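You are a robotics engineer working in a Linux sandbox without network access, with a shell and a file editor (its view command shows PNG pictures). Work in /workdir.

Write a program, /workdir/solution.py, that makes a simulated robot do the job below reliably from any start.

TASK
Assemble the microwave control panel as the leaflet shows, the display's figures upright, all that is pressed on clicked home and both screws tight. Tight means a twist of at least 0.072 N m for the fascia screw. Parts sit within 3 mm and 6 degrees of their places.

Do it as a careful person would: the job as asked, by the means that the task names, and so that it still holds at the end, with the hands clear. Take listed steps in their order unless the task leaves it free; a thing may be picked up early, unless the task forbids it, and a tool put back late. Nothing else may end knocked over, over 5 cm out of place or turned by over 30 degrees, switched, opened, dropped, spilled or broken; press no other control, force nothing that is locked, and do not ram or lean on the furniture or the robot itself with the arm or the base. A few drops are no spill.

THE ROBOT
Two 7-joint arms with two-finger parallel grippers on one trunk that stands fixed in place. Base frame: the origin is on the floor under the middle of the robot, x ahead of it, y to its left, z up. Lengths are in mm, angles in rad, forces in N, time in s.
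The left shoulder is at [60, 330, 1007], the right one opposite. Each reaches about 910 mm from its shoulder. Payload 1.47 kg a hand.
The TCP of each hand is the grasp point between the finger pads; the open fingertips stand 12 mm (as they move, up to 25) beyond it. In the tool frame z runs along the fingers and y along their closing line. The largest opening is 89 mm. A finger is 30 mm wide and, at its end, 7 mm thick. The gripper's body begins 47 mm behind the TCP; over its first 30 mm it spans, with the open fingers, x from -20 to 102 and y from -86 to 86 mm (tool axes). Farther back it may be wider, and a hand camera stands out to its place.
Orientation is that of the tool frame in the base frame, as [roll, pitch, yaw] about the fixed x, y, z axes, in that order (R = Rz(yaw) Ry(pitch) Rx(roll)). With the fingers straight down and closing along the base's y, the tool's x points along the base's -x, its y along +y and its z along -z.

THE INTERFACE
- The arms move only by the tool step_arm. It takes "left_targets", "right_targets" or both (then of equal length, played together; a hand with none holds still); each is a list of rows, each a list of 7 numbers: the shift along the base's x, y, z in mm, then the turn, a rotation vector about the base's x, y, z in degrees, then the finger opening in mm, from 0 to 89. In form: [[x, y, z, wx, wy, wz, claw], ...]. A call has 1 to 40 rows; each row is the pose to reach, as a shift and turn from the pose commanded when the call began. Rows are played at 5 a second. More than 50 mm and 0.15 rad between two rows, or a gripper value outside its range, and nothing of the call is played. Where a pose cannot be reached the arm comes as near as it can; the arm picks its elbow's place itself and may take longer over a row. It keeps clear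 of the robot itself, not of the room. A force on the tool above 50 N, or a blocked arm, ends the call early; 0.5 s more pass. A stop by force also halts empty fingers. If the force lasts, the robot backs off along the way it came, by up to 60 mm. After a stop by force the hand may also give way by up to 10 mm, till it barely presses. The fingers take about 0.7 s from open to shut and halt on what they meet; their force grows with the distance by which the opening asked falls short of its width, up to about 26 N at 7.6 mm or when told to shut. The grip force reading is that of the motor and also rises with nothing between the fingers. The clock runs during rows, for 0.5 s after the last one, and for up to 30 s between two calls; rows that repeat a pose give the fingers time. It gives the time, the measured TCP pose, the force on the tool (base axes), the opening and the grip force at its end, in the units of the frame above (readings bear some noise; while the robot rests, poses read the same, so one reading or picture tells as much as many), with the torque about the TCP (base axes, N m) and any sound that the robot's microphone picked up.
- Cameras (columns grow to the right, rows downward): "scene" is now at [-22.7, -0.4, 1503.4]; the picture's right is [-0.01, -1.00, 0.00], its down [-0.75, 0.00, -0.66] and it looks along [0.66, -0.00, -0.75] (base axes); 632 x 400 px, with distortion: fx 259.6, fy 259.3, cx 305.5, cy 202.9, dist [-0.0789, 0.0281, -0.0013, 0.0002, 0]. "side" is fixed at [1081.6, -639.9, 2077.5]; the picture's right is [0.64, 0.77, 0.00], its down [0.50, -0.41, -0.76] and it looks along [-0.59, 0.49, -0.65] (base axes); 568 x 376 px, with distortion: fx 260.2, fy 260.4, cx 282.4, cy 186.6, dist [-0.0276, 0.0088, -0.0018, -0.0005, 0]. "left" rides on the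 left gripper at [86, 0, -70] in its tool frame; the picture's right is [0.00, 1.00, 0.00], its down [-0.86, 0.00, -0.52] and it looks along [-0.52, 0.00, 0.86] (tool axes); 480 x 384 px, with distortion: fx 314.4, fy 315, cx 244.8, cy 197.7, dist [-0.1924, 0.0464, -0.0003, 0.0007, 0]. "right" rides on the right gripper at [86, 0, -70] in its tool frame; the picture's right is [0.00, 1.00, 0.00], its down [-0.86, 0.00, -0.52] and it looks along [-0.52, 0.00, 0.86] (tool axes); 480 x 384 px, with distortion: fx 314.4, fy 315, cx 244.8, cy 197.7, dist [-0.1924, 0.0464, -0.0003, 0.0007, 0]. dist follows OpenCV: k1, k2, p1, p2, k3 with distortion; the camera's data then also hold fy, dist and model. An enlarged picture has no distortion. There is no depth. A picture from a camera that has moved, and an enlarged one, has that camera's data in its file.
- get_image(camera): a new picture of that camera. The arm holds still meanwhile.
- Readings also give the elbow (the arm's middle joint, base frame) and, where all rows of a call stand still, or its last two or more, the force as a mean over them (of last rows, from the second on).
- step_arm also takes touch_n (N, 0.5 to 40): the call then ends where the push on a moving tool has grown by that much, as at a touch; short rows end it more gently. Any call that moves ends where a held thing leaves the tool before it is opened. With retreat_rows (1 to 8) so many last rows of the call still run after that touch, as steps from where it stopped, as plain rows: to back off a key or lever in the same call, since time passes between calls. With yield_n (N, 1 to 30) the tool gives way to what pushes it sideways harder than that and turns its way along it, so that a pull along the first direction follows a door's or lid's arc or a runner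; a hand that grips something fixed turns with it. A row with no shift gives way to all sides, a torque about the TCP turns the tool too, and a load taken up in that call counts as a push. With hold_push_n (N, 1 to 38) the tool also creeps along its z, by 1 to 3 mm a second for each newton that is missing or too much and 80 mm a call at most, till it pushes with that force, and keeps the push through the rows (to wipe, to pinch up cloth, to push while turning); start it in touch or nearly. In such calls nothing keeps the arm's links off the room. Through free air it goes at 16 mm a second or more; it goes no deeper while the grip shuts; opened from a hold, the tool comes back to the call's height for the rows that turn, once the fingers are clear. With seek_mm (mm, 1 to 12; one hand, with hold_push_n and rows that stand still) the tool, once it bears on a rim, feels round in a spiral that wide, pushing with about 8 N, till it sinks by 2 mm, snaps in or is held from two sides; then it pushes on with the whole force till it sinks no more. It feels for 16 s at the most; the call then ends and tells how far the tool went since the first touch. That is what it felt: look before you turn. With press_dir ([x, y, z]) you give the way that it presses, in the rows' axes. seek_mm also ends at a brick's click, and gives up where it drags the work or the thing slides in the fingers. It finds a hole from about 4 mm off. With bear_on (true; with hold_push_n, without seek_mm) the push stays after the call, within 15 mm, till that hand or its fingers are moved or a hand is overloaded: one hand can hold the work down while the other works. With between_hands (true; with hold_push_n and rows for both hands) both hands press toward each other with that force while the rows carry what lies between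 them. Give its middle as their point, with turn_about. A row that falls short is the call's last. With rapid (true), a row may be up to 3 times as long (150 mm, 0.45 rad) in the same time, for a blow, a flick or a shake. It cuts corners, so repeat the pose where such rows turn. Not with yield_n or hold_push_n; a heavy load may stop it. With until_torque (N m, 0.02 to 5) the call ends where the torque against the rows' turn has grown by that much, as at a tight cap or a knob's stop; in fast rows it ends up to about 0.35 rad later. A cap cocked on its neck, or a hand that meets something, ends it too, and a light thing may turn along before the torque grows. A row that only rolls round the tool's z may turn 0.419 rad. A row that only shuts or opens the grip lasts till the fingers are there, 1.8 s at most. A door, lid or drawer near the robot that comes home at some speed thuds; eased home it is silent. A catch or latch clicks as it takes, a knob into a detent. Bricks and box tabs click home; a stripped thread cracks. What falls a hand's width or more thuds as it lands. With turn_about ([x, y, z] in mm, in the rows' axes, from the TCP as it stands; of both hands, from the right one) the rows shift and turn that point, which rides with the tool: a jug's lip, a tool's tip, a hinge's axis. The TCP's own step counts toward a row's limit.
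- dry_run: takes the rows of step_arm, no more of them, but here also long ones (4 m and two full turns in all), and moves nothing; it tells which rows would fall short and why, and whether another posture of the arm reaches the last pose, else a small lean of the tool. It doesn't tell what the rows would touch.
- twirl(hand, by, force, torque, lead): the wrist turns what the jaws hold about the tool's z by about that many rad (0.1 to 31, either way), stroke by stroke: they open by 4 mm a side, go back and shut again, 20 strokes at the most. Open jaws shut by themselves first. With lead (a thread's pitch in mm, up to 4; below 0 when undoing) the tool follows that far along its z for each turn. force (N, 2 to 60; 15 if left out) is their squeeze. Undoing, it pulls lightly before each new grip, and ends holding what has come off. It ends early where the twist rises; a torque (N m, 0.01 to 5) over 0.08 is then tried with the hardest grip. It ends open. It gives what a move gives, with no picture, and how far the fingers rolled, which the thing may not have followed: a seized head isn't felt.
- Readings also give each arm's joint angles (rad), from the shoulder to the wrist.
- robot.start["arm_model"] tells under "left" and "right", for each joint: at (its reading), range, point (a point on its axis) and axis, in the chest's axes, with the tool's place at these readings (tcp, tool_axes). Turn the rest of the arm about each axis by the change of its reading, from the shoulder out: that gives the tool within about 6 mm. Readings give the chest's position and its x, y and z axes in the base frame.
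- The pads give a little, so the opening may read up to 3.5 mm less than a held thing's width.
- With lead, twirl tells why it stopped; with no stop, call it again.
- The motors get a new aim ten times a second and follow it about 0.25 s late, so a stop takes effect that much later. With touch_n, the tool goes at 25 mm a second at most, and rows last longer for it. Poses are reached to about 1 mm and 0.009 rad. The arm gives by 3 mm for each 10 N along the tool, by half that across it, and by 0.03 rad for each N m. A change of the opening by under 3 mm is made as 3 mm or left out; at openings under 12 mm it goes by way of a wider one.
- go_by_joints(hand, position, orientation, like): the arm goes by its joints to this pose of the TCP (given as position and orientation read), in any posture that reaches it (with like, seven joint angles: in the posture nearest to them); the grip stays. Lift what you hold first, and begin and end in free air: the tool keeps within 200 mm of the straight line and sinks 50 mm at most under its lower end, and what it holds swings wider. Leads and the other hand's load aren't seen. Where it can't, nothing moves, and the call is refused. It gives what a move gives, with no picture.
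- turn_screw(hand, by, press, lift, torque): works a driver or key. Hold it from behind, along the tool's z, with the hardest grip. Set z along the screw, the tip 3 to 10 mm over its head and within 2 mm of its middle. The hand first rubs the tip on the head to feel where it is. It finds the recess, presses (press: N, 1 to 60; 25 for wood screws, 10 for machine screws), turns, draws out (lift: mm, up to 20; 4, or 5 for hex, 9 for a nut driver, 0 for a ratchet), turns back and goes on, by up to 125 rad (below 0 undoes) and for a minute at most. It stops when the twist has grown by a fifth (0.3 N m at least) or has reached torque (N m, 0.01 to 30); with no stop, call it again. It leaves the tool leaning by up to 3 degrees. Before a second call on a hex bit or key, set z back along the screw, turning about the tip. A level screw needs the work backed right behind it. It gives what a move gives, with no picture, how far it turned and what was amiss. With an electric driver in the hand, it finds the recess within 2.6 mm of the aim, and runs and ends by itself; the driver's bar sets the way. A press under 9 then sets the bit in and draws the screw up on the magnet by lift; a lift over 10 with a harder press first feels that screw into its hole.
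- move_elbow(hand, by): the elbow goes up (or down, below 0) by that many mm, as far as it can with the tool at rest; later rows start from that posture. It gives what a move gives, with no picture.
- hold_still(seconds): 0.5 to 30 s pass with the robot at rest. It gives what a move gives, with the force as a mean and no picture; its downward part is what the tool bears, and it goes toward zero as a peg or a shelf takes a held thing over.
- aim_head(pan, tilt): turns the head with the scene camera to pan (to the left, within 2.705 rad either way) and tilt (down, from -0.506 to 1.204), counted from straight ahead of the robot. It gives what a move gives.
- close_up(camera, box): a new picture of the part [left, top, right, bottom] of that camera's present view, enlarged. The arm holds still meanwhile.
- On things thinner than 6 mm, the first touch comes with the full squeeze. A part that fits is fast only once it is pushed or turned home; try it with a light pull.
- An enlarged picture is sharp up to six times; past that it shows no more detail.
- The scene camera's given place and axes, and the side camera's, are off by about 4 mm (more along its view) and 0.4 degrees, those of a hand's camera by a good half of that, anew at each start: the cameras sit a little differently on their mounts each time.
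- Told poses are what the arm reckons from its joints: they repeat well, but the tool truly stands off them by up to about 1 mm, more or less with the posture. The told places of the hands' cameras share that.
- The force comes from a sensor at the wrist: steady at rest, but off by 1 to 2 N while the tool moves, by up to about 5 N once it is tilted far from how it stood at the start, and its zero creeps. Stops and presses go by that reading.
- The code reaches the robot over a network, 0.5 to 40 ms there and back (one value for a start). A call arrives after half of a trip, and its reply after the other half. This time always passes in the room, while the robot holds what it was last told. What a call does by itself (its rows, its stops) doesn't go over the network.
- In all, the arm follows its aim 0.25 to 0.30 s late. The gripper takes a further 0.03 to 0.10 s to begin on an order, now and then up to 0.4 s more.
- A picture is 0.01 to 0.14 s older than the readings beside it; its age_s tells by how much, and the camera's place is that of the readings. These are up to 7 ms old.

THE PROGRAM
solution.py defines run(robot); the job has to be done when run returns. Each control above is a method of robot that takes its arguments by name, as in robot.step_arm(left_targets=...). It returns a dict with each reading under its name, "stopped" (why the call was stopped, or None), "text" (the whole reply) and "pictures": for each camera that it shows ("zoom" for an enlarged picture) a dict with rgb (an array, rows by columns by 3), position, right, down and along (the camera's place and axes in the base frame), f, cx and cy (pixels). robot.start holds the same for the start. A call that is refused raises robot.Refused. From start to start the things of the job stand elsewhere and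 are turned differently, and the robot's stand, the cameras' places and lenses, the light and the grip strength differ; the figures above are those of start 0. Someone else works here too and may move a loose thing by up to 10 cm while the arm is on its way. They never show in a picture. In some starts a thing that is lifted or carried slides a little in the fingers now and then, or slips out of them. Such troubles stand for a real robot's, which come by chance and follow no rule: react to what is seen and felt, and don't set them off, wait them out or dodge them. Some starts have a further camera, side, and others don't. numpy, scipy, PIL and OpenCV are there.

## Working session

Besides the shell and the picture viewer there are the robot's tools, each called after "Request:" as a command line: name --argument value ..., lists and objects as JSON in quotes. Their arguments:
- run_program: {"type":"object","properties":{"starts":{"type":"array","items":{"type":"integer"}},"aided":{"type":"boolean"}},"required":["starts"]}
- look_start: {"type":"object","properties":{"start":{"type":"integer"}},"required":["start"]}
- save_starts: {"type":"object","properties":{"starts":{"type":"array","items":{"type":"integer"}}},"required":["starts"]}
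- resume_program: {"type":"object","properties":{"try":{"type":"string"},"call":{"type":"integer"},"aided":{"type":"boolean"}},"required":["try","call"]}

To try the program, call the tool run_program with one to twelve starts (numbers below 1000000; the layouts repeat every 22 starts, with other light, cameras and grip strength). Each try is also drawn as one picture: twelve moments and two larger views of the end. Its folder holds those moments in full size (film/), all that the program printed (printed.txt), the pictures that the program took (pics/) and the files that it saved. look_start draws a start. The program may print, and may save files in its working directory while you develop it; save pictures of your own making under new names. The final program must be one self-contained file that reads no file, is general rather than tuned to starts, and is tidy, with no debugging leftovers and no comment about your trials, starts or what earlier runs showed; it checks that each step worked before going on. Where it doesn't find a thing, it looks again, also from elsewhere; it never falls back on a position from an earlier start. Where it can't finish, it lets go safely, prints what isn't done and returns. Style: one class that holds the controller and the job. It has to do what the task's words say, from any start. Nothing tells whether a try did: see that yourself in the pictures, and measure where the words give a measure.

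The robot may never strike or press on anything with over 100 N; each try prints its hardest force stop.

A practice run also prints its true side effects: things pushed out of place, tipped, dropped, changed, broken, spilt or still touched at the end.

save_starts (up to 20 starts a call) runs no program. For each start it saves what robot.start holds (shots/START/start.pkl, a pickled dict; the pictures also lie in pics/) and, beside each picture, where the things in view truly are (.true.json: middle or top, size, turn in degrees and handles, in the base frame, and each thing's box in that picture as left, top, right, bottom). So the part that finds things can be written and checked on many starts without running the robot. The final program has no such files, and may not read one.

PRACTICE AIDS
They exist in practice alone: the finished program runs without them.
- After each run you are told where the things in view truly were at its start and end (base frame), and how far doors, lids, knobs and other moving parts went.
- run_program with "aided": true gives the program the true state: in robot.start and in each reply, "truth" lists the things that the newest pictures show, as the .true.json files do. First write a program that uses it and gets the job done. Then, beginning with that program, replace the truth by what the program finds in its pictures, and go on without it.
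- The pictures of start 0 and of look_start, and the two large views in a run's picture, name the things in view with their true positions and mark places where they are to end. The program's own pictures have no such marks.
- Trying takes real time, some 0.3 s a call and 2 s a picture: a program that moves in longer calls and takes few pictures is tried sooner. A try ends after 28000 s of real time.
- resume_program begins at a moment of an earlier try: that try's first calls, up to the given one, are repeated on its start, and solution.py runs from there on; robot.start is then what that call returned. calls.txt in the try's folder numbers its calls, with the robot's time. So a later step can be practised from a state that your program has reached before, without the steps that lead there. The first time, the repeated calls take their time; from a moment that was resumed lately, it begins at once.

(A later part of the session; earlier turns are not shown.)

```bash
cd /workdir; sed -n 420,800p src/main.py
```

```text
        return result

    def visible(self, view, shape, pose):
        """The camera in the part's frame, and the edge points that it sees with their directions."""
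        camera = inv(pose) @ view.camera
        eye = camera[:3, 3]
        points, along = self.outline(shape, eye)
        pixels = self.project(view, camera, points)
        across = np.cross(along, points - eye)
        keep = (pixels > 8).all(1) & (pixels < np.array(view.image.shape[1::-1]) - 8).all(1)
        keep &= norm(across, axis=1) > 0.25 * norm(points - eye, axis=1)
        keep[keep] = ~self.hidden(shape, points[keep], eye)
        for blocker, place in view.blockers:
            local = inv(place) @ pose
            keep[keep] = ~self.hidden(blocker, carry(local, points[keep]), carry(local, eye), -1)
        return camera, points[keep], along[keep], across[keep] / norm(across[keep], axis=1)[:, None]

    def search(self, shape, pose, views, span, twist):
        """Shifts and turns the pose over a grid till the shape's edges lie best on the pictures'."""
        step = max(0.75, span / 10)
        steps = np.arange(-round(span / step), round(span / step) + 1) * step
        lie = lie_of(pose)
        offsets = carry(inv(lie), list(product(steps, steps, [0])))
        seen = [(view, *self.visible(view, shape, pose)) for view in views]
        cloud = np.vstack([entry[2] for entry in seen])
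        if len(cloud) < 12:
            return pose
        pivot = cloud.mean(0)
        count = int(np.radians(twist) * norm(cloud - pivot, axis=1).max() / (1.5 * step))
        turns = [shift(*pivot) @ spin(*angle * lie[2, :3]) @ shift(*-pivot)
                 for angle in np.arange(-count, count + 1) * twist / max(count, 1)]
        score = np.zeros((len(turns), len(offsets)))
        for view, camera, points, along, _ in seen:
            if not len(points):
                continue
            points, along = points[::1 + len(cloud) // 500], along[::1 + len(cloud) // 500]
            zoom = min(1, 1.7 / step * norm(points.mean(0) - camera[:3, 3]) / view.f)
            image = cv2.resize(view.image, None, fx=zoom, fy=zoom, interpolation=cv2.INTER_AREA)
            slope = (cv2.Sobel(image, -1, 1, 0) + 1j * cv2.Sobel(image, -1, 0, 1)) / 8
            field = (slope ** 2).sum(2) / ((abs(slope) ** 2).sum(2) + 12)
            field = cv2.GaussianBlur(np.dstack([field.real, field.imag]), (0, 0), 0.8)
            for row, turn in zip(score, turns):
                pixels = self.project(view, camera, carry(turn, points))
                way = (self.project(view, camera, carry(turn, points + along)) - pixels) @ (1, 1j)
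                way = (way / abs(way)) ** 2
                pixels = self.project(view, camera, (carry(turn, points) + offsets[:, None]).reshape(-1, 3))
                found = self.sample(field, (pixels.reshape(len(offsets), -1, 2) + 0.5) * zoom - 0.5)
                row -= found[..., 0] @ way.real + found[..., 1] @ way.imag
        turn, offset = np.unravel_index(score.argmax(), score.shape)
        return pose @ shift(*offsets[offset]) @ turns[turn]

    def edges(self, view, shape, pose, window):
        """For each visible edge point: how far off the picture's edge lies, and how clear it is."""
        camera, points, along, across = self.visible(view, shape, pose)
        if not len(points):
            return camera, points, across, np.zeros(0), np.zeros(0)
        pixel = norm(points - camera[:3, 3], axis=1).mean() / view.f
        window = max(window, 2.5 * pixel)
        step = max(0.6 * pixel, 0.08)
        reach = np.arange(-int(window / step) - 2, int(window / step) + 3) * step
        probes = points[:, None] + reach[:, None] * across[:, None]
        profile = sum(self.sample(view.image, self.project(view, camera, probes + side * along[:, None]))
                      for side in (-0.4, 0, 0.4)) / 3
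        slope = norm(profile[:, 2:] - profile[:, :-2], axis=2) / (2 * step) * max(pixel, 0.15)
        before, here, after = slope[:, :-2], slope[:, 1:-1], slope[:, 2:]
        peaks = here * ((here >= before) & (here > after))
        index = np.argmax(np.sqrt(peaks) * np.exp(-0.7 * (reach[2:-2] / window) ** 2), 1)
        before, here, after, peaks = (values[np.arange(len(index)), index] for values in (before, here, after, peaks))
        fraction = np.clip(0.5 * (before - after) / np.minimum(before - 2 * here + after, -1e-6), -1, 1)
        return camera, points, across, reach[2:-2][index] + step * fraction, np.clip((peaks - 1) / 3, 0, 1)

    def fit(self, shape, pose, views, slack=FLAT, lens=None, pivot=np.eye(4)):
        """Refines a pose on the pictures' edges, and the camera's own errors if a lens is given.

        Slack tells how far the pose may stray along and about the pivot's axes. Returns the pose and
        the share of the edges that were found, in the free direction where that share is least.
        """
        spread = np.r_[slack, LENS_SLACK * (lens is not None), [0.15 * (len(views) > 1)] * 3 * len(views)]
        state = np.concatenate([np.zeros(13)] + [view.jolt for view in views])
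        for window in (2.5, 1.6, 1, 0.7, 0.7):
            rows, gaps, clear = [], [], []
            for index, view in enumerate(views):
                jolt = slice(13 + 3 * index, 16 + 3 * index)
                view = SimpleNamespace(**vars(view))
                view.camera = view.camera @ motion(state[6:12]) @ shift(*state[jolt])
                view.f *= 1 + state[12]
                trial = pose @ pivot @ motion(state[:6]) @ inv(pivot)
                camera, points, across, gap, strength = self.edges(view, shape, trial, window)
                local, normal = carry(inv(camera), points), across @ camera[:3, :3]
                points, across = carry(inv(pivot), points), across @ pivot[:3, :3]
                row = np.zeros((len(points), len(state)))
                row[:, :13] = np.c_[across, np.radians(np.cross(points, across)), -normal,
                                    -np.radians(np.cross(local, normal)), (normal * local)[:, :2].sum(1)]
                row[:, jolt] = -normal
                rows.append(row), gaps.append(gap), clear.append(strength)
            rows, gaps, clear = np.vstack(rows), np.concatenate(gaps), np.concatenate(clear)
            if len(gaps) < 12:
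                return pose, 0.0
            gaps, scaled = gaps + rows @ state, rows * spread
            for _ in range(3):
                weight = 6 * clear / (1 + ((gaps - rows @ state) / (0.45 * window)) ** 2) ** 2
                normal = scaled.T * weight
                state = spread * np.linalg.solve(normal @ scaled + np.eye(len(state)), normal @ gaps)
        if lens is not None:
            lens += state[6:13]
        angles = np.arange(8 if slack[1] >= slack[0] else 1) * np.pi / 8
        ways = (rows[:, :2] @ [np.cos(angles), np.sin(angles)]) ** 2
        found = clear * (abs(gaps - rows @ state) < 0.45)
        return pose @ pivot @ motion(state[:6]) @ inv(pivot), float((found @ ways / (ways.sum(0) + 1)).min())

    def match(self, shape, pose, views, span=8, twist=0, slack=FLAT):
        return self.fit(shape, self.search(shape, pose, views, span, twist), views, slack, pivot=inv(lie_of(pose)))

    def chart(self, view, height):
        """Names the colour of each cell of a map of the table, seen at this height above it."""
        pixels = self.project(view, view.camera, np.dstack([MAP, np.full(MAP.shape[:2], TABLE + height)]))
        seen = self.sample(np.ones(view.image.shape[:2], np.float32), pixels) > 0.99
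        tone = np.log(self.sample(view.image, pixels) + 4) @ TONE
        tone -= np.median(tone[seen & (abs(MAP - (690, 20)) < (190, 460)).all(2)], 0)
        bare = (seen & (norm(tone, axis=2) < 0.1)).astype(np.float32)[..., None]
        blurred = cv2.blur(np.dstack([tone * bare, bare]), (41, 41))
        tone -= blurred[..., :3] / (blurred[..., 3:] + 0.02)
        samples = np.array([entry[1:] for entry in PALETTE]) * (0.3, 1, 1)
        nearest = (2 * tone @ samples.T - (samples ** 2).sum(1)).argmax(2)
        return np.where(seen, np.array([entry[0] for entry in PALETTE])[nearest], "")

    def candidates(self, view, shape, colours, count):
        """Poses where a patch of the part's size and colours lies on the table, likeliest first."""
        _, _, length, width, _, height = shape[0]
        names = self.chart(view, 0.75 * height)
        inside, ground = np.isin(names, colours).astype(np.float32), (names == "table").astype(np.float32)
        size = int(length / 2 + 12)
        cells = 2.0 * np.stack(np.mgrid[-size:size + 1, -size:size + 1], -1)
        yaws = np.arange(-180, 0, min(10, 450 / length)) if width else [-90]
        scores = []
        for yaw in yaws:
            local = cells @ spin(z=yaw)[:2, :2]
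            outside = (abs(local) - (length, width)).max(2) if width else norm(local, axis=2) - length
            core, rim = outside < -1, (outside > 2 + 0.15 * height) & (outside < 7 + 0.15 * height)
            scores.append(cv2.filter2D(inside, -1, core / core.sum())
                          * cv2.filter2D(0.5 * (1 - inside + ground), -1, rim / rim.sum()))
        peaks, poses = np.max(scores, 0), []
        while len(poses) < count and peaks.max() > 0.3:
            cell = np.unravel_index(peaks.argmax(), peaks.shape)
            yaw = yaws[np.argmax([score[cell] for score in scores])]
            poses.append(shift(*MAP[cell], TABLE) @ spin(z=yaw))
            peaks[norm(MAP - MAP[cell], axis=2) < length + 10] = 0
        return poses

    def legibility(self, view, pose):
        """How well the display's face shows its figures upright, if it lies in this pose."""
        text = cv2.putText(np.zeros((120, 400), np.uint8), "12:00", (10, 100), cv2.FONT_HERSHEY_SIMPLEX, 4, 255, 12)
        left, top, width, height = cv2.boundingRect(text)
        text = cv2.resize(text[top:top + height, left:left + width], (76, 22), interpolation=cv2.INTER_AREA)
        v, u = np.mgrid[11:-11.1:-0.5, -26:26.1:0.5]
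        cells = carry(pose, np.dstack([u, v, np.full(u.shape, SHAPES["display"][0][5])]))
        face = self.sample(view.image, self.project(view, view.camera, cells))[..., 1:].mean(2)
        face, text = (ink - cv2.GaussianBlur(ink, (0, 0), 4) for ink in (face, np.float32(np.pad(text, 3))))
        return cv2.matchTemplate(face, text, cv2.TM_CCOEFF_NORMED).max()

    # Finding

    def find(self, part):
        """Looks for a part from one lookout after another, and maps the free room around it."""
        inspect = self.inspect_long if part.shape[0][2] > 100 else self.inspect_small
        inspect, count = (self.inspect_screw, 8) if part.name == "screw" else (inspect, 3)
        for hand, x, y in sorted(LOOKOUTS[:3], key=lambda spot: abs(spot[2] - 300 * part.side)) + LOOKOUTS[3:]:
            self.travel(hand, self.facing(hand, np.array([x, y, TABLE]), 480, LOOKING_DOWN))
            if hand not in self.held:
                self.grip(hand, 89)
            overview = self.look(hand)
            guesses = self.candidates(overview, part.shape, part.colours, 2 * count)
            for guess in [guess for guess in guesses if part is self.panel or not self.covers(self.panel, guess)][:count]:
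                pose, quality = inspect(hand, part, shift(z=part.stands) @ guess)
                if quality > 0.45:
                    part.pose, part.room = pose, self.room(overview, part.shape, self.middle(part, pose))
                    return part
        raise RuntimeError(f"the {part.name} is nowhere to be seen")

    def inspect_long(self, hand, part, guess):
        """The pose of a long part near a guess, from three close pictures, and how well it fits."""
        _, _, length, _, _, height = part.shape[0]
        views = [self.look(hand, carry(guess, (u * length, 0, height)), 62) for u in (-0.8, 0, 0.8)]
        slack = (20, 20, 4, 0, 0, 20)
        pose, _ = best(self.match(part.shape, guess @ turn, views, 22, 3, slack) for turn in EITHER_WAY)
        pose, quality = best(self.fit(part.shape, pose @ turn, views, slack) for turn in EITHER_WAY)
        return shift(z=guess[2, 3] - pose[2, 3]) @ pose, quality

    def inspect_small(self, hand, part, guess):
        """The pose of a small part near a guess, and how well it fits. One that has fallen may lie any way."""
        _, _, length, width, _, height = part.shape[0]
        part.view = self.look(hand, carry(guess, (0, 0, height / 2)), 25 + 0.9 * length)
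        fallen, fits = part.name in self.fallen and part.socket, []
        for lie, turn in product(LIES[:3 if fallen else 1], (0,) if length > 20 else (0, 90)):
            pose = guess @ spin(z=turn) @ shift(z=self.halves(part, lie)[2]) @ lie @ shift(z=-height / 2)
            twist = 14 if length > 20 else 45 * bool(width or lie is not UPRIGHT)
            fits.append(self.match(part.shape, pose, [part.view], 11, twist, ON_TABLE))
        pose, quality = best(fits)
        if quality > 0.45 and lie_of(pose) is UPRIGHT:
            flipped = pose @ shift(z=height) @ ON_TOP
            if fallen and self.fit([(0, 0, *part.socket, 0, 0)], flipped, [part.view], (0.5, 0.5, 0, 0, 0, 0))[1] > 0.5:
                return flipped, quality
            if part.name == "display":
                return best((pose @ turn, self.legibility(part.view, pose @ turn)) for turn in EITHER_WAY)
        return pose, quality

    def inspect_screw(self, hand, screw, guess):
        """The pose of a screw that lies near a guess, on the table or on its block, and how well it fits."""
        guess[2, 3] = TABLE + self.covers(screw.block, guess) * screw.block.shape[0][5]
        self.swing(hand, self.facing(hand, guess[:3, 3], 250, LOOKING_DOWN))
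        view = self.look(hand, guess[:3, 3], 26)
        pose, quality = best(self.match(screw.shape, guess @ spin(z=turn) @ FALLEN_SCREW, [view], 11, 30, ON_TABLE)
                             for turn in range(0, 360, 45))
        return pose, quality ** 2

    @staticmethod
    def halves(part, lie):
        """Half the length, width and height of a part that lies this way."""
        _, _, length, width, _, height = part.shape[0]
        return abs(lie[:3, :3]) @ (length, width or length, height / 2)

    @staticmethod
    def middle(part, pose):
        """The level frame in the middle of a part, however it lies."""
        return pose @ shift(z=part.shape[0][5] / 2) @ inv(lie_of(pose))

    def find_screw(self):
        """Finds the block, and a screw that stands in it or else one that has fallen."""
        block, screw, found = self.find(new_part("block")), new_part("screw"), []
        block.view.blockers.append((block.shape, block.pose))
        for u in BLOCK_HOLES:
            pose = block.pose @ shift(u, 0, screw.stands)
            found.append((self.match(screw.shape, pose, [block.view], 1, 0, (1, 1, 0, 0, 0, 0))[1], u))
        quality, u = max(found)
        if quality < 0.25 or "screw" in self.fallen:
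            screw.block = block
            with suppress(RuntimeError):
                return self.find(screw)
        screw.pose, screw.room = block.pose @ shift(u, 0, screw.stands), block.room
        screw.support = placed(block.shape, -u, 0, -screw.stands)
        return screw

    @staticmethod
    def covers(part, pose):
        return (abs(carry(inv(part.pose), pose[:3, 3])[:2]) < part.shape[0][2:4]).all()

    def room(self, view, shape, pose):
        """How far each cell of the map is from anything but bare table and this part."""
        _, _, length, width, _, height = shape[0]
        local = (MAP - pose[:2, 3]) @ pose[:2, :2]
        outside = (abs(local) - (length, width)).max(2) if width else norm(local, axis=2) - length
        free = (self.chart(view, 12) == "table") | (outside < 3 + 0.3 * height)
        return 2 * cv2.distanceTransform(cv2.medianBlur(free.astype(np.uint8), 3), cv2.DIST_L2, 5)

    def locate(self, hand, shape, pose, hover, focus, radius):
        """Measures a thing from two sides on the way to the hovering pose."""
        self.swing(hand, hover @ spin(z=np.copysign(70, self.twist(hand, hover))))
        views = [self.look(hand, focus, radius)]
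        if self.glide(hand, hover):
            raise RuntimeError("the hand did not get to its place")
        views.append(self.look(hand, focus, radius))
        twist = 3 * bool(shape[0][3]) if lie_of(pose) is UPRIGHT else 30
        pose, quality = best(self.match(shape, shift(z=height) @ pose, views, 8, twist) for height in (0, -2.5, 2.5))
        if quality < 0.4:
            raise RuntimeError("it is not where it was seen")
        return pose

    def calibrate(self, hand):
        """Learns how the hand's camera sits by looking at the housing's end from many sides."""
        side, views = SIDE[hand], []
        focus = carry(self.panel.pose, (-145 * side, 0, 25))
        for yaw, lean, distance in ((-90, (0, 0), 125), (0, (0, -25), 135), (0, (25 * side, 0), 135),
                                    (90, (0, 0), 125), (70, (0, 0), 230), (-70, (0, 0), 230)):
            self.travel(hand, shift(*focus) @ spin(*lean) @ spin(z=yaw) @ spin(x=180) @ shift(z=-distance))
            views.append(self.look(hand, focus, 46))
        pose = self.search(self.panel.shape, self.panel.pose, views, 10, 3)
        for view in views:
            view.jolt = (pose - self.search(self.panel.shape, pose, [view], 7, 0))[:3, 3] @ view.camera[:3, :3]
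        lens = self.lens[hand].copy()
        pose, quality = self.fit(self.panel.shape, pose, views, FLAT, lens)
        if quality < 0.62:
            raise RuntimeError(f"the {hand} camera's pictures of the housing do not agree")
        self.lens[hand], self.panel.pose = lens, pose

    # Planning a grip

    @staticmethod
    def fingertips(opening):
        """How far the fingertips stand beyond the grasp point."""
        return np.interp(opening, (0, 12, 20, 30, 45, 60, 75, 89), (24.2, 24.8, 25, 24.8, 23.3, 21.2, 17.5, 12))

    def finger_points(self, span, play):
        """Points on the lower fingers, in the tool's frame, opened by this much on each side."""
        return np.array([(x * min(1, 0.87 + back / 45), end * (span / 2 + y * (play + (7 if back < 10 else 14))),
                          self.fingertips(span) - back)
                         for x in np.linspace(-15, 15, 9) for y in (0, 0.25, 0.5, 0.75, 1) for end in ENDS
                         for back in (0, 5, 10, 15, 21, 28, 36)])

    @staticmethod
    def clearance(shape, points):
        """The least distance from the points to the shape's blocks."""
        least = 50.0
        for u, v, length, width, low, high in shape:
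            flat = points[:, :2] - (u, v)
            flat = abs(flat) - (length, width) if width else norm(flat, axis=1)[:, None] - length
            gaps = np.c_[flat, np.maximum(low - points[:, 2], points[:, 2] - high)]
            least = min(least, (norm(np.maximum(gaps, 0), axis=1) + np.minimum(gaps.max(1), 0)).min())
        return least

    def crowding(self, part, tool, span):
        """A cost for how near the open fingers come to the things around a part."""
        cells = (carry(tool, self.finger_points(span, 5))[:, :2] - MAP[0, 0]) / 2
        return 40 * np.clip(1 - self.sample(part.room, cells[None, :, ::-1]) / 6, 0, 1).mean()

    def grips(self, part):
        """All ways to hold a part, as (cost, tool's pose in the part's frame, width), cheapest first."""
        u, v, length, width, low, high = part.handle
        ways = []
        for turn, tilt, offset in product(range(0, 360, 90 if width else 15), range(0, 46, 4), (0, 4, 8)):
            span = 2 * (width if width and turn % 180 else length)
            height = part.floor + 13 * np.sin(np.radians(tilt))
            if height - offset * np.tan(np.radians(tilt)) < 0.6 * (high - low) - 2.2:
                tip = shift(u, v, low) @ spin(z=turn) @ shift(0, offset, height) @ spin(x=tilt)
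                ways.append((0.15 * (tilt + offset), tip @ FINGERS_DOWN @ shift(z=-self.fingertips(span)), span))
        return sorted(ways, key=lambda way: way[0])

    def plan(self, part, goal):
        """The best hand and grip for taking the part to the goal, or None."""
        chosen, least = None, np.inf
        rest = [block for block in part.shape if block != part.handle] if part.name == "board" else []
        for (cost, grip, span), hand in product(self.grips(part), SIDE):
            if cost >= least:
                break
            if not self.reachable(hand, goal @ grip):
                continue
            fingers = carry(grip, self.finger_points(span, 3))
            gap = min(self.clearance(rest, fingers),
                      self.clearance(self.panel.shape, carry(inv(self.panel.pose) @ goal, fingers)))
            cost += max(0, 2.5 - gap) ** 2 + abs(self.twist(hand, goal @ grip)) / 60
            if gap < 0 or cost >= least:
                continue
            for turn in range(0, 360, part.symmetry):
                tool = part.pose @ spin(z=turn) @ grip
                if self.reachable(hand, tool):
                    total = cost + self.crowding(part, tool, span) + abs(self.twist(hand, tool)) / 60
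                    if total < least:
                        chosen, least = SimpleNamespace(hand=hand, grip=grip, span=span, turn=spin(z=turn)), total
        return chosen

    def plan_press(self, shape, seat):
        """The best hand, and its pose in the panel's frame, for pressing on the part that was added last."""
        top, others, ways = shift(*seat) @ shift(z=shape[-1][5]), self.panel.shape[:-len(shape)], []
        for hand, turn, tilt in product(SIDE, range(0, 360, 30), range(0, 46, 5)):
            pose = top @ spin(z=turn) @ spin(x=tilt) @ FINGERS_DOWN @ shift(13 * bool(tilt), 0, -self.fingertips(0))
            tool = self.panel.pose @ pose
            if self.reachable(hand, tool):
                gap = self.clearance(others, carry(pose, self.finger_points(0, 0)))
                detour = norm(change(self.aim[hand], tool)[:3]) / 1000 + abs(self.twist(hand, tool)) / 60
                ways.append((0.15 * tilt + max(0, 6 - gap) ** 2 + detour, hand, pose))
        if not ways:
            raise RuntimeError("no hand reaches the part")
        return min(ways, key=lambda way: way[0])[1:]

    # Handling a part with one hand

    def pick(self, part, plan):
        hand = plan.hand
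        self.park(OTHER[hand])
        self.grip(hand, plan.span + 10)
        hover, height = shift(z=45) @ part.pose @ plan.turn @ plan.grip, part.pose[2, 3]
        part.pose = self.locate(hand, part.shape + part.support, part.pose, hover, carry(part.pose, (0, 0, 12)),
                                22 + 0.7 * part.shape[0][2]) @ plan.turn
        goal = shift(z=max(0, height - 0.5 - part.pose[2, 3])) @ part.pose @ plan.grip
        above = shift(z=40) @ goal
        if lie_of(part.pose) is ON_RIM:
            self.lower(hand, goal, 4)
        elif self.play({hand: self.way(self.aim[hand], above, 10) + self.way(above, goal, 5)}, touch_n=4):
            raise RuntimeError(f"the fingers met something over the {part.name}")
        if abs(self.grip(hand, 0) - plan.span) > 2.5:
            self.grip(hand, plan.span + 10)
            raise RuntimeError(f"the fingers did not get the {part.name}")
```

```bash
cd /workdir; sed -n 800,1175p src/main.py
```

```text
            raise RuntimeError(f"the fingers did not get the {part.name}")
        part.in_hand, part.span = inv(self.pose(hand)) @ part.pose, plan.span
        part.in_hand[1, 3] = inv(plan.grip)[1, 3]
        self.held[hand] = part
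        self.measure_held(hand, carried=False)
        self.rise(hand, 45)

    def measure_held(self, hand, carried):
        """Measures how the part sits in the fingers: shutting shifts it along their pads, and while
        it is carried it may slide down."""
        part = self.held[hand]
        _, _, size, _, _, height = part.shape[0]
        view = self.look(hand, carry(self.pose(hand) @ part.in_hand, (0, 0, height / 2)), 14 + 0.8 * size)
        view.blockers.pop()
        pads = inv(part.in_hand) @ shift(z=18)
        pivot = shift(*pads[:3, 3]) @ spin(z=np.degrees(np.arctan2(-pads[0, 1], pads[1, 1])))
        slack = (0.4, 0.3, 3, 0.3, 2, 0.5) if carried else (2, 0.3, 0.5, 0.3, 2, 0.5)
        pose, quality = best(self.fit(part.shape, view.tool @ part.in_hand @ shift(z=-slide), [view], slack, pivot=pivot)
                             for slide in range(0, 9 if carried else 1, 2))
        if quality < 0.3:
            raise RuntimeError(f"the {part.name} does not sit right in the fingers")
        part.in_hand = inv(view.tool) @ pose

    def release(self, hand):
        self.grip(hand, self.held.pop(hand).span + 6)
        self.rise(hand, 36)

    def lower(self, hand, goal, start=14):
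        """Lets the hand down onto the goal till it bears, which it must not do above the start height."""
        over, near = shift(z=self.aim[hand][2, 3] - goal[2, 3]) @ goal, shift(z=start) @ goal
        if self.play({hand: self.way(self.aim[hand], over, 10) + self.way(over, near, 5)}, touch_n=4):
            raise RuntimeError(f"the {hand} hand met something on its way down")
        return self.glide(hand, shift(z=-5) @ goal, 1.5, touch_n=3)

    def set_down(self, hand, place):
        goal = place @ inv(self.held[hand].in_hand)
        self.travel(hand, goal)
        self.glide(hand, shift(z=45) @ goal, 15)
        self.lower(hand, goal)
        self.release(hand)

    @staticmethod
    def free_place(part, y):
        """A pose on the near side of the table with room around it."""
        cost = norm((MAP - (540, y)) * (3, 0.5), axis=2) - 10 * np.minimum(part.room, 32 + min(30, part.shape[0][2]))
        return shift(*MAP[np.unravel_index(cost.argmin(), cost.shape)], TABLE) @ spin(z=-90)

    def tip(self, part):
        """Takes a fallen part from above and sets it down with the hand leaning far over, onto its next side."""
        half_span, _, half_height = self.halves(part, lie_of(part.pose))
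        foot, ways = self.middle(part, part.pose) @ shift(z=-half_height), []

        def leaning(tilt):
            tip = shift(0, 4, 2 + 13 * np.sin(np.radians(tilt))) @ spin(x=tilt)
            return tip @ FINGERS_DOWN @ shift(z=-self.fingertips(2 * half_span))

        for hand, turn, tilt in product(SIDE, EITHER_WAY, (0, 8, 16)):
            tool = foot @ turn @ leaning(tilt)
            if self.reachable(hand, tool):
                ways.append((5 * tilt + abs(self.twist(hand, tool)), hand, inv(part.pose) @ tool))
        if not ways:
            raise RuntimeError(f"no hand reaches the fallen {part.name}")
        _, hand, grip = min(ways, key=lambda way: way[0])
        self.pick(part, SimpleNamespace(hand=hand, grip=grip, span=2 * half_span, turn=UPRIGHT))
        self.set_down(hand, self.free_place(part, 150 * SIDE[hand]) @ leaning(70) @ part.in_hand)

    def retrieve(self, screw, hand):
        """Takes a fallen screw by its head with the hand nearly level, if it lies at the table's near edge and
        points away from it. Otherwise lays it there, turned as far toward that as the wrist allows."""
        span, place = 2 * screw.shape[0][2], self.free_place(screw, 150 * SIDE[hand])
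        fingers, ways = FINGERS_DOWN @ shift(z=-self.fingertips(span)), []
        error = change(screw.pose, place @ FALLEN_SCREW)
        if abs(error[0]) < 25 and abs(error[1]) < 120 and abs(error[5]) < 35:
            return self.pick(screw, SimpleNamespace(hand=hand, grip=shift(0, 11, 10.8) @ fingers, span=span, turn=UPRIGHT))
        for hand, turn, offset, yaw in product(SIDE, EITHER_WAY, (0, -8, 8), (0, -90, 90)):
            grip, goal = inv(FALLEN_SCREW) @ shift(0, offset, 0) @ turn @ fingers, place @ spin(z=yaw) @ FALLEN_SCREW
            if self.reachable(hand, screw.pose @ grip) and self.reachable(hand, goal @ grip):
                ways.append((abs(yaw) + abs(offset) / 8 + self.crowding(screw, screw.pose @ grip, span), hand, grip, goal))
        if not ways:
            raise RuntimeError("no hand reaches the fallen screw")
        _, hand, grip, goal = min(ways, key=lambda way: way[0])
        self.pick(screw, SimpleNamespace(hand=hand, grip=grip, span=span, turn=UPRIGHT))
        self.set_down(hand, goal)

    def fetch(self, name, seat):
        """Picks a part up so that it can be fitted, after standing it up or bringing it nearer if need be."""
        for _ in range(6):
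            part = self.find_screw() if name == "screw" else self.find(new_part(name))
            if lie_of(part.pose) is ON_RIM:
                self.retrieve(part, "left" if seat[0] < 0 else "right")
            elif lie_of(part.pose) is not UPRIGHT:
                self.tip(part)
            elif plan := self.plan(part, self.panel.pose @ shift(*seat)):
                self.pick(part, plan)
            elif not part.stands and (plan := self.plan(part, self.free_place(part, 0))):
                self.pick(part, plan)
                self.set_down(plan.hand, self.free_place(part, 0))
            else:
                break
            if self.held:
                return
        raise RuntimeError(f"no hand can bring the {name} to its seat")

    def sight(self, hand, hover, spot, radius=50):
        """Measures the panel around a spot on it, on the way to a pose in the panel's frame."""
        self.panel.pose = self.locate(hand, self.panel.shape, self.panel.pose, self.panel.pose @ hover,
                                      carry(self.panel.pose, spot), radius)

    # Handling the fascia between both hands

    def approach_end(self, hand, fascia):
        """Measures an end of the fascia and of its seat, and brings the shut hand down beside the former."""
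        side, seat = SIDE[hand], shift(*FASCIA_SEAT)
        for roll, lean in sorted(product(range(8, 47, 2), (20, 28, 36)), key=lambda pair: pair[0] + 2 * pair[1]):
            grip = (shift(-179 * side, 0, 13) @ spin(x=roll) @ spin(y=-lean * side) @ FINGERS_DOWN
                    @ shift(0, -7 * side, -self.fingertips(0)))
            if all(self.stretch(hand, shift(z=height) @ pose @ grip) < REACH - 12
                   for pose in (fascia.pose, self.panel.pose @ seat) for height in (0, 65)):
                break
        else:
            raise RuntimeError("the fascia is out of reach")
        spot = (-140 * side, 0, 25)
        self.grip(hand, 0)
        self.sight(hand, shift(z=55) @ seat @ grip, spot)
        rest = self.locate(hand, fascia.shape, fascia.pose, shift(z=50) @ fascia.pose @ grip, carry(fascia.pose, spot), 50)
        if self.glide(hand, rest @ grip, 5, touch_n=4):
            raise RuntimeError("a hand met something beside the fascia")
        return SimpleNamespace(grip=grip, spot=spot, rest=rest, seat=self.panel.pose @ seat, free=self.force(hand))

    def haul(self, ends, place, height, step=15):
        """Moves the fascia to a height over its "rest" or its "seat", each hand by its own reckoning."""
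        spans = {hand: (self.aim[hand] @ inv(end.grip), shift(z=height) @ getattr(end, place))
                 for hand, end in ends.items()}
        count = max(len(self.way(*span, step)) for span in spans.values())
        if self.play({hand: [pose @ ends[hand].grip for pose in self.way(*span, step, count)]
                      for hand, span in spans.items()}):
            raise RuntimeError("the hands stopped with the fascia")

    def squeeze(self, ends):
        """The force with which the hands press on the fascia's ends."""
        return np.mean([-SIDE[hand] * (self.force(hand) - end.free) @ (self.aim[hand] @ inv(end.grip))[:3, 0]
                        for hand, end in ends.items()])

    def close_in(self, ends, distance):
        paths = {}
        for hand, end in ends.items():
            grip = shift(distance * SIDE[hand]) @ end.grip
            paths[hand], end.grip = self.way(self.aim[hand], self.aim[hand] @ inv(end.grip) @ grip, 50, 3), grip
        self.play(paths)

    def sink(self, ends, place, start):
        """Lets the fascia down from a height till it bears. Returns the height of its higher end."""
        self.haul(ends, place, start, 6)
        free, level = sum(self.force(hand)[2] for hand in ends), {hand: self.pose(hand)[2, 3] for hand in ends}
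        for height in range(start - 4, -10, -4):
            self.haul(ends, place, height)
            if sum(self.force(hand)[2] for hand in ends) - free > 10:
                break
        return start + max(self.pose(hand)[2, 3] - level[hand] for hand in ends)

    def align_fascia(self, ends, fascia):
        """Measures both ends of the carried fascia, and of the housing under them."""
        for hand, end in ends.items():
            pose = self.aim[hand] @ inv(end.grip)
            view = self.look(hand, carry(pose, end.spot), 62)
            pose, quality = self.match(fascia.shape, pose, [view], 6, 1, (3, 3, 0.4, 0.5, 0.2, 0.5))
            if quality < 0.4:
                raise RuntimeError("the fascia does not sit right between the hands")
            end.grip = inv(pose) @ self.aim[hand]
            view.blockers.append((fascia.shape, pose))
            under = end.seat @ inv(shift(*FASCIA_SEAT))
            under, quality = self.match(self.panel.shape, under, [view], 4, 0, (2, 2, 0, 0, 0, 0.1))
            if quality < 0.25:
                raise RuntimeError("the housing is not where it was seen")
            end.seat = under @ shift(*FASCIA_SEAT)

    # The steps

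    def add(self, name, seat):
        self.panel.shape = self.panel.shape + placed(KINDS[name]["shape"], *seat)
        if name in ("board", "fascia"):
            self.panel.colours += KINDS[name]["colours"]

    def survey(self):
        self.find(self.panel)
        for hand in ("right", "left"):
            self.calibrate(hand)

    def insert(self, seat):
        """Sets a part into its seat or onto its peg, feeling for it if it does not go in at once."""
        name = self.names[seat]
        if not self.held:
            self.fetch(name, seat)
        (hand, part), = self.held.items()
        radius = 200 if name == "board" else 50
        self.sight(hand, shift(*seat[:2], max(64, seat[2] + 25)) @ inv(part.in_hand), seat, radius)
        self.measure_held(hand, carried=True)
        goal, clicks = self.panel.pose @ shift(*seat) @ inv(part.in_hand), self.clicks
        self.lower(hand, goal)
        if name != "board":
            view = self.look(hand, carry(self.panel.pose, seat), 100)
            if self.fit(self.panel.shape, self.panel.pose, [view], (2, 2, 1, 0, 0, 1))[1] < 0.25:
                raise RuntimeError("the panel is no longer under the hand")
        stuck = False
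        for _ in range(4):
            if stuck:
                self.play({hand: [self.aim[hand]] * 2}, hold_push_n=5, seek_mm=3, press_dir=DOWN)
            before = self.pose(hand)[2, 3]
            self.push(hand, part.push)
            after, self.clicked = self.pose(hand)[2, 3], self.clicks > clicks
            aside = norm(change(goal, self.pose(hand))[:2])
            if self.clicked or aside < 8 and -6 < after - goal[2, 3] < part.within:
                break
            stuck = before - after < 2
        else:
            raise RuntimeError(f"the {name} does not go into its seat")
        self.release(hand)
        self.add(name, seat)

    def press_home(self, seat):
        """Presses on the part that was set in last with shut fingers, unless it has clicked already."""
        if self.clicked:
            return
        name, clicks = self.names[seat], self.clicks
        hand, pose = self.plan_press(KINDS[name]["shape"], seat)
        self.park(OTHER[hand])
        self.grip(hand, 0)
        self.sight(hand, shift(z=35) @ pose, seat)
        if not self.lower(hand, self.panel.pose @ pose, 7):
            raise RuntimeError(f"the {name} is not on its seat")
        self.press(hand)
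        self.rise(hand, 20)
        if self.clicks == clicks:
            raise RuntimeError(f"the {name} did not click")

    def fit_fascia(self):
        """Takes the fascia by its ends between both shut hands and lowers it over the housing."""
        fascia = self.find(new_part("fascia"))
        self.park("right")
        ends = {hand: self.approach_end(hand, fascia) for hand in SIDE}
        closed = 0
        while self.squeeze(ends) < 14 and closed < 36:
            self.close_in(ends, 3)
            closed += 3
        for hand, end in ends.items():
            end.grip = inv(end.rest) @ self.aim[hand]
        try:
            if self.squeeze(ends) < 14:
                raise RuntimeError("the hands did not get the fascia")
            self.haul(ends, "rest", 68)
            for _ in range(TRIES):
                self.haul(ends, "seat", 54)
                self.align_fascia(ends, fascia)
                if abs(self.sink(ends, "seat", 32)) < 3:
                    return self.add("fascia", FASCIA_SEAT)
            raise RuntimeError("the fascia does not go over the housing")
        except RuntimeError:
            self.haul(ends, "seat", 56)
            self.haul(ends, "rest", 68)
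            self.sink(ends, "rest", 8)
            raise
        finally:
            self.close_in(ends, -closed)
            for hand in ends:
                self.rise(hand, 50)

    def tighten(self, hand):
        """Runs a screw down between the fingers, then turns it tight under the pressed fingertips."""
        spot = (SCREW_SEATS[hand][0], 0, FASCIA_TOP)
        face = shift(*spot) @ FINGERS_DOWN @ shift(z=-self.fingertips(16))
        self.park(OTHER[hand])
        self.grip(hand, 16)
        self.sight(hand, shift(z=40) @ face, spot)
        self.lower(hand, self.panel.pose @ face, 6)
        centre = self.aim[hand] @ spin(z=self.twist(hand, self.aim[hand]))
        for _ in range(2 * SCREW_TURNS):
            self.roll(hand, centre, -90)
            got = abs(self.grip(hand, 0) - 2 * SHAPES["screw"][0][2]) < 2.5
            self.roll(hand, centre, 90)
            self.grip(hand, 16)
            if not got:
                raise RuntimeError("the fingers did not get the screw's head")
        self.roll(hand, centre, -60)
        self.rise(hand, 12)
        self.grip(hand, 0)
        self.glide(hand, shift(z=-14) @ self.aim[hand], 1.5, touch_n=3)
        resisted = []
        for torque in (TIGHT, TIGHT) + (1.5 * TIGHT,) * 3:
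            path = [self.aim[hand] @ spin(z=max(0, angle)) for angle in range(-7, 31)]
            resisted.append(self.play({hand: path}, hold_push_n=37, press_dir=self.downward(hand), until_torque=torque))
        self.rise(hand, 30)
        if not any(resisted):
            raise RuntimeError("the screw does not get tight")

    def read_legend(self):
        """Learns which button belongs where from the coloured bars on the fascia."""
        spot = (STEMS[2], 11.2, FASCIA_TOP)
        self.park("left")
        self.grip("right", 89)
        focus = carry(self.panel.pose, spot)
        self.swing("right", self.facing("right", focus, 260, LOOKING_DOWN))
        view = self.look("right", focus, 62)
        pose, quality = self.match(self.panel.shape, self.panel.pose, [view])
        if quality < 0.4:
            raise RuntimeError("the panel is not where it was seen")
        bars = carry(pose, [[(u + along, *spot[1:]) for along in range(-5, 6)] for u in STEMS])
        tones = np.log(self.sample(view.image, self.project(view, view.camera, bars)).mean(1) + 4) @ TONE
        hues = np.array([next(entry[2:] for entry in PALETTE if entry[0] == colour) for colour in BUTTONS])
        for seat, index in zip(BUTTON_SEATS, linear_sum_assignment(tones[:, 1:] @ hues.T, maximize=True)[1]):
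            self.names[seat] = BUTTONS[index] + " button"

    def steps(self):
        """The leaflet's steps in their order, as (what, action, its arguments)."""
        def pressed(what, seat):
            yield f"set {what} on", self.insert, seat
            yield f"click {what} home", self.press_home, seat

        yield "find the housing", self.survey
        yield "lay the board in", self.insert, BOARD_SEAT
        for seat, name in BOARD_PARTS.items():
            yield from pressed(f"a {name}", seat)
        yield "fit the fascia", self.fit_fascia
        for side, seat in SCREW_SEATS.items():
            yield f"set the {side} screw in", self.insert, seat
        for side in SCREW_SEATS:
            yield f"tighten the {side} screw", self.tighten, side
        yield "read the buttons' colours", self.read_legend
        for number, seat in enumerate(BUTTON_SEATS, 1):
            yield from pressed(f"button {number}", seat)
        for number, seat in enumerate(KNOB_SEATS, 1):
            yield from pressed(f"knob {number}", seat)

    def lift_hands(self):
        """Takes the hands up, and notes whether a part has slipped out of them."""
        for hand in SIDE:
            self.glide(hand, self.overhead(hand, self.aim[hand]), 15)
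            if hand in self.held and self.state[hand + "_opening"] < 2:
                self.fallen.add(self.held.pop(hand).name)

    def put_back(self):
        for hand, part in list(self.held.items()):
            self.set_down(hand, part.pose)

    def attempt(self, what, action, *arguments):
        """Tries a step several times, with the panel found anew. Returns whether it worked."""
        for count in range(TRIES):
            try:
                if count:
                    self.lift_hands()
                    if count % 2 == 0:
                        self.put_back()
                    self.find(self.panel)
                action(*arguments)
                return True
            except (RuntimeError, self.robot.Refused) as error:
                print(f"Try {count + 1} to {what} failed: {error}.")
        return False

    def run(self):
        steps = list(self.steps())
        while steps and self.attempt(*steps[0]):
            steps.pop(0)
        for action in (self.lift_hands, self.put_back, lambda: self.park("left"), lambda: self.park("right")):
            try:
                action()
            except (RuntimeError, self.robot.Refused) as error:
                print(f"While leaving: {error}.")
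        print("Not done: " + ", ".join(step[0] for step in steps) + "." if steps else "The panel is assembled.")


def run(robot):
    PanelAssembler(robot).run()
```

```bash
cd /workdir; cat dev/g2.py; echo ------; cat dev/debug.py; echo -----; cat dev/b.sh dev/build.sh; ls runs | tail -30
```

```text
import sys,pickle,cv2,numpy as np,time
sys.path.insert(0,'src'); from main import *
P=PanelAssembler.__new__(PanelAssembler)
def grey(view,blur=1.5):
    redness=np.log(cv2.GaussianBlur(view.image.astype(np.float32),(0,0),blur)+4)@TONE[:,1]
    g=np.clip((np.percentile(redness,70)-redness)/0.2,0,1)
    return SimpleNamespace(**{**vars(view),'image':np.dstack([np.float32(g*g*(3-2*g)*100)]*3)})
SH=SHAPES['screw']
def overlap(view,pose):
    pts,_=P.outline([(0,0,4.4,0,14,17.5)],carry(inv(pose),view.camera[:3,3])); m=np.zeros(view.image.shape[:2],np.uint8)
    for blk in ((0,0,4.4,0,14,17.5),(0,0,2.5,0,0.5,14)):
        pts,_=P.outline([blk],carry(inv(pose),view.camera[:3,3])); cv2.fillConvexPoly(m,cv2.convexHull(P.project(view,view.camera,carry(pose,pts)).round().astype(np.int32)),1)
    near=cv2.dilate(m,np.ones((25,25),np.uint8)); g=view.image[...,0]/100
    return (g*m).sum()/(np.maximum(g,m)*near).sum()
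for s in (132,134,137,141,142):
    bp,panel,data=pickle.load(open(f'runs/066_start{s}/views.pkl','rb')); block=new_part('block'); block.pose=bp
    neg=[]
    for o,true,z in data[:3]:
        o.image=o.image.astype(np.float32)
        c=P.candidates(o,SH,('grey','white','dark'),16)
        for i,(p,v) in enumerate(z):
            v=grey(v); g=shift(p[0],p[1],TABLE)
            g[2,3]+=16*P.covers(block,g); t0=time.time()
            hyp=[spin(),shift(z=17.8)@ON_TOP]+[spin(z=t)@FALLEN_SCREW for t in range(0,360,45)]
            r=[P.match(SH,g@h,[v],11,0 if k<2 else 30,ON_TABLE) for k,h in enumerate(hyp)]
            ov=[overlap(v,x[0]) for x in r]; k=int(np.argmax(ov)); c0=carry(r[k][0],(0,0,8.8))
            near=[t for t in true if norm(np.array(t['centre'][:2])-c0[:2])<14]
            if i<len(true): t=true[i]; print(s,f"tilt {t['tilt']:3d} z {t['centre'][2]:.0f} | k {k} iou {ov[k]:.2f} up {ov[0]:.2f} top {ov[1]:.2f} lie {max(ov[2:]):.2f} q {r[k][1]:.2f} err {np.round(c0-t['centre'],1)} rank",[j for j,x in enumerate(c) if norm(x[:2,3]-t['centre'][:2])<12][:1])
            elif not near: neg.append(round(ov[k],2))
    print('  neg',sorted(neg)[::-1][:6])
------


import pickle, traceback, time as _time
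np.set_printoptions(precision=2, suppress=True, linewidth=200)
def _f(v): return '[' + ' '.join(f'{x:.1f}' for x in np.ravel(v)) + ']'
def _p(T): return f'{_f(T[:3, 3])}@{np.degrees(np.arctan2(T[1, 0], T[0, 0])):.1f}'
class Dev(PanelAssembler):
    def __init__(s, robot):
        s.file = open('log.txt', 'w'); s.n = 0; s.calls = CALLS0; s.depth = 0; s.truth = []; s.t0 = _time.time()
        super().__init__(robot)
    def log(s, *a): print(f"{s.calls:4d} {s.state['t']:6.1f}", *a, file=s.file, flush=True)
    def call(s, control, **k):
        r = super().call(control, **k)
        s.calls += 1
        if r.get('truth'): s.truth = r['truth']
        if k.get('hold_push_n', 0) > 5: s.log('      hold', k['hold_push_n'], _f(s.force('left' if 'left_targets' in k else 'right')))
        if k.get('until_torque'):
            h = 'left' if 'left_targets' in k else 'right'
            if 'hold_push_n' in k or r.get('stopped'): s.look(h, carry(s.pose(h), (0, 0, 25)), 14)
            s.log('      turn', k['until_torque'], bool(r.get('stopped')), _f(s.force(h)), _near(s, 'screw', s.pose(h))[18:], r.get('stopped'))
        if r.get('heard'): s.log('      HEARD', r['heard'])
        if r.get('stopped') and 'changed by as much' not in r['stopped'] and not k.get('until_torque'): s.log('      STOP', control, r['stopped'][:200])
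        if control == 'twirl': h = k['hand']; s.look(h, carry(s.pose(h), (0, 0, 25)), 14); s.log('      twirl', round(k['by'], 1), k.get('lead'), r.get('fingers rolled'), r.get('strokes'), bool(r.get('stopped')), _f(s.force(h)), _near(s, 'screw', s.pose(h))[18:])
        return r
    def overlay(s, view, shape, pose):
        cam, P, N, g, c = s.edges(view, shape, pose, 0.7); im = np.clip(view.image[:, :, ::-1] * 1.3, 0, 255).astype(np.uint8).copy()
        for q, gi, ci in zip(s.project(view, cam, P), g, c): cv2.circle(im, tuple((q * 16).astype(int)), 16, (0, 255, 0) if abs(gi) < .35 and ci > .5 else (0, 0, 255) if ci > .5 else (255, 128, 0), -1, cv2.LINE_AA, 4)
        return im
    def fit(s, shape, pose, views, *a, **k):
        if traceback.extract_stack()[-2].name == 'match': return super().fit(shape, pose, views, *a, **k)
        if 'pivot' in k and len(views) == 1 and a and a[0][3]:
            r = super().fit(shape, pose, views, *a, **k); s.fits = getattr(s, 'fits', []) + [(r[1], len(getattr(s, 'fits', [])), r[0], shape, pose, views)]; return r
        return s.match(shape, pose, views, *a, fn=PanelAssembler.fit, **k)
    def match(s, shape, pose, views, *a, fn=PanelAssembler.match, **k):
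        p, q = fn(s, shape, pose, views, *a, **k); s.n += 1
        who = [f.name for f in traceback.extract_stack() if f.name[0] != '<' and f.name not in ('fit', 'match', 'best')][-1]
        s.log(f'    m{s.n:03d} {who} q={q:.2f}', _p(p), 'd', _f(change(pose, p)))
        cv2.imwrite(f'm{s.n:03d}.jpg', np.hstack([s.overlay(v, shape, p) for v in views[:3]]))
        if KEEP: pickle.dump((shape, pose, [SimpleNamespace(**{**vars(v), 'image': v.image.astype(np.float16)}) for v in views], a, k, s.truth), open(f'm{s.n:03d}.pkl', 'wb'))
        return p, q
    def checkpoint(s, tag):
        pickle.dump({k: v for k, v in vars(s).items() if k not in ('robot', 'file', 'state') and not callable(v)} | {'model': s.robot.start['arm_model']}, open(f'cp{s.calls}.pkl', 'wb')); s.log('CHECKPOINT', tag)
def _wrap(name, show):
    def f(s, *a, **k):
        try: r = getattr(PanelAssembler, name)(s, *a, **k)
        except Exception as e:
            if name == 'measure_held': _fits(s)
            s.log('  FAIL', name, repr(e)[:200]); raise
        t = show(s, r, *a)
        if t is not None: s.log(' ', name, t)
        return r
    if hasattr(PanelAssembler, name): setattr(Dev, name, f)
def _tilt(T): return np.degrees(np.arccos(np.clip(-T[2, 2], -1, 1)))
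def _truth(s, name):
    key = {'board': 'circuit board', 'block': 'block'}.get(name, name.split()[-1])
    return [t for t in s.truth if key in t['name']]
def _near(s, name, T):
    ts = _truth(s, name)
    if not ts: return ''
    t = min(ts, key=lambda t: norm(np.array(t['centre'][:2]) - T[:2, 3]))
    return f"TRUE {t['name']} {_f(t['centre'])}@{t['yaw']} tilt {t.get('tilt')} z {t.get('foot_top_z')}"
def _fits(s):
    fits, s.fits = s.fits, []; q, i, p, shape, _, views = max(fits, key=lambda f: (f[0], -f[1])); s.n += 1
    s.log(f'    m{s.n:03d} measure_held q={q:.2f}', _p(p), 'd', _f(change(fits[0][4], p)), [round(f[0], 2) for f in fits])
    cv2.imwrite(f'm{s.n:03d}.jpg', s.overlay(views[0], shape, p))
def _held(s, r, h, *a):
    _fits(s)
    p = s.held[h]; T = s.pose(h) @ p.in_hand
    return f'{_p(T)} tilt {np.degrees(np.arccos(min(1, T[2, 2]))):.1f} {_near(s, p.name, T)}'
_wrap('calibrate', lambda s, r, h: f'{h} {s.lens[h] * [1, 1, 1, 1, 1, 1, 100]} {_p(s.panel.pose)}')
_wrap('find', lambda s, r, *a: f'{r.name} {_p(r.pose)} {_near(s, r.name, r.pose)}')
_wrap('retrieve', lambda s, r, *a: 'done')
_wrap('inspect_screw', lambda s, r, h, p, g: f'q {r[1]:.2f} {_p(r[0] @ shift(z=8.4))} {_near(s, p.name, r[0])}')
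_wrap('tip', lambda s, r, p: 'done')
_wrap('inspect_small', lambda s, r, h, p, g: f'{p.name} lie {[i for i, l in enumerate(LIES) if l is lie_of(r[0])][0]} q {r[1]:.2f} {_f(s.middle(p, r[0])[:3, 3])} {_near(s, p.name, r[0])}' if p.name in s.fallen else None)
_wrap('legibility', lambda s, r, *a: f'{r:.2f}')
_wrap('read_legend', lambda s, r, *a: [s.names[x].split()[0] for x in BUTTON_SEATS])
_wrap('press', lambda s, r, h: f'0 err {_f(change(s.goal, s.pose(h)))}')
_wrap('measure_held', _held)
_wrap('plan', lambda s, r, part, goal, *a: f'{r.hand} tilt {_tilt(r.grip):.0f} grip {_p(r.grip)} twist {s.twist(r.hand, part.pose @ r.turn @ r.grip):.0f}/{s.twist(r.hand, goal @ r.grip):.0f}' if r else 'NONE')
def _lower(s, r, h, goal, *a):
    s.goal = goal; return f'err {_f(change(goal, s.pose(h)))} F {_f(s.force(h))}'
_wrap('lower', _lower)
_wrap('plan_press', lambda s, r, *a: f'{r[0]} tilt {_tilt(r[1]):.0f} {_p(r[1])}')
_wrap('push', lambda s, r, h, f, *a: f'{f} err {_f(change(s.goal, s.pose(h)))} F {_f(s.force(h))}')
_wrap('grip', lambda s, r, h, o: f"{r} {s.state[h + '_grip_force']}" if o == 0 else None)
_wrap('close_in', lambda s, r, e, d: f'{d:.1f} -> {s.squeeze(e):.1f}')
_wrap('haul', lambda s, r, e, p, h, *a: f"{p} {h} sq {s.squeeze(e):.1f} L {_f(s.force('left'))} R {_f(s.force('right'))}")
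_wrap('sink', lambda s, r, *a: r)
_wrap('approach_end', lambda s, r, h, f: f'{h} tilt {_tilt(r.grip):.0f} rest {_p(r.rest)} seat {_p(r.seat)}')
def _attempt(s, what, action, *a):
    s.step += 1
    if s.step <= s.skip: return True
    if s.step > STOP: raise SystemExit
    s.log('STEP', s.step, what); r = PanelAssembler.attempt(s, what, action, *a); s.checkpoint(f'real {_time.time() - s.t0:.0f}'); return r
Dev.attempt = _attempt; Dev.step = 0; Dev.skip = 0
def restore(robot, path):
    c = pickle.load(open('/workdir/runs/' + path + '.pkl', 'rb')); robot.start['pictures'] = c['optics']; robot.start.setdefault('arm_model', c.get('model'))
    d = Dev(robot); vars(d).update(c); d.clicked = not c['loose'] if 'loose' in c else c['clicked']; d.t0 = _time.time(); d.skip = d.step; d.step = 0; return d
KEEP = False; CALLS0 = 0; STOP = 99; RESUME = None
def run(robot):
    try: (restore(robot, RESUME) if RESUME else Dev(robot)).run()
    except SystemExit: pass
    except RuntimeError as e: print('GAVE UP', e)
-----
#!/bin/bash
# usage: dev/b.sh "python statements"
echo -e "$1" > /tmp/x.py; /workdir/dev/build.sh /tmp/x.py
#!/bin/bash
cd /workdir; cat src/main.py dev/debug.py "$@" > solution.py; python3 -c "import ast;ast.parse(open('solution.py').read())"
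059_start67
059_start68
059_start69
059_start70
059_start71
059_start72
059_start73
059_start74
059_start75
059_start76
060_start66
061_start67
061_start73
062_start67
062_start76
062_start98
063_start110
063_start113
063_start115
063_start118
064_start110
065_start111
065_start115
065_start118
065_start120
066_start132
066_start134
066_start137
066_start141
066_start142
```

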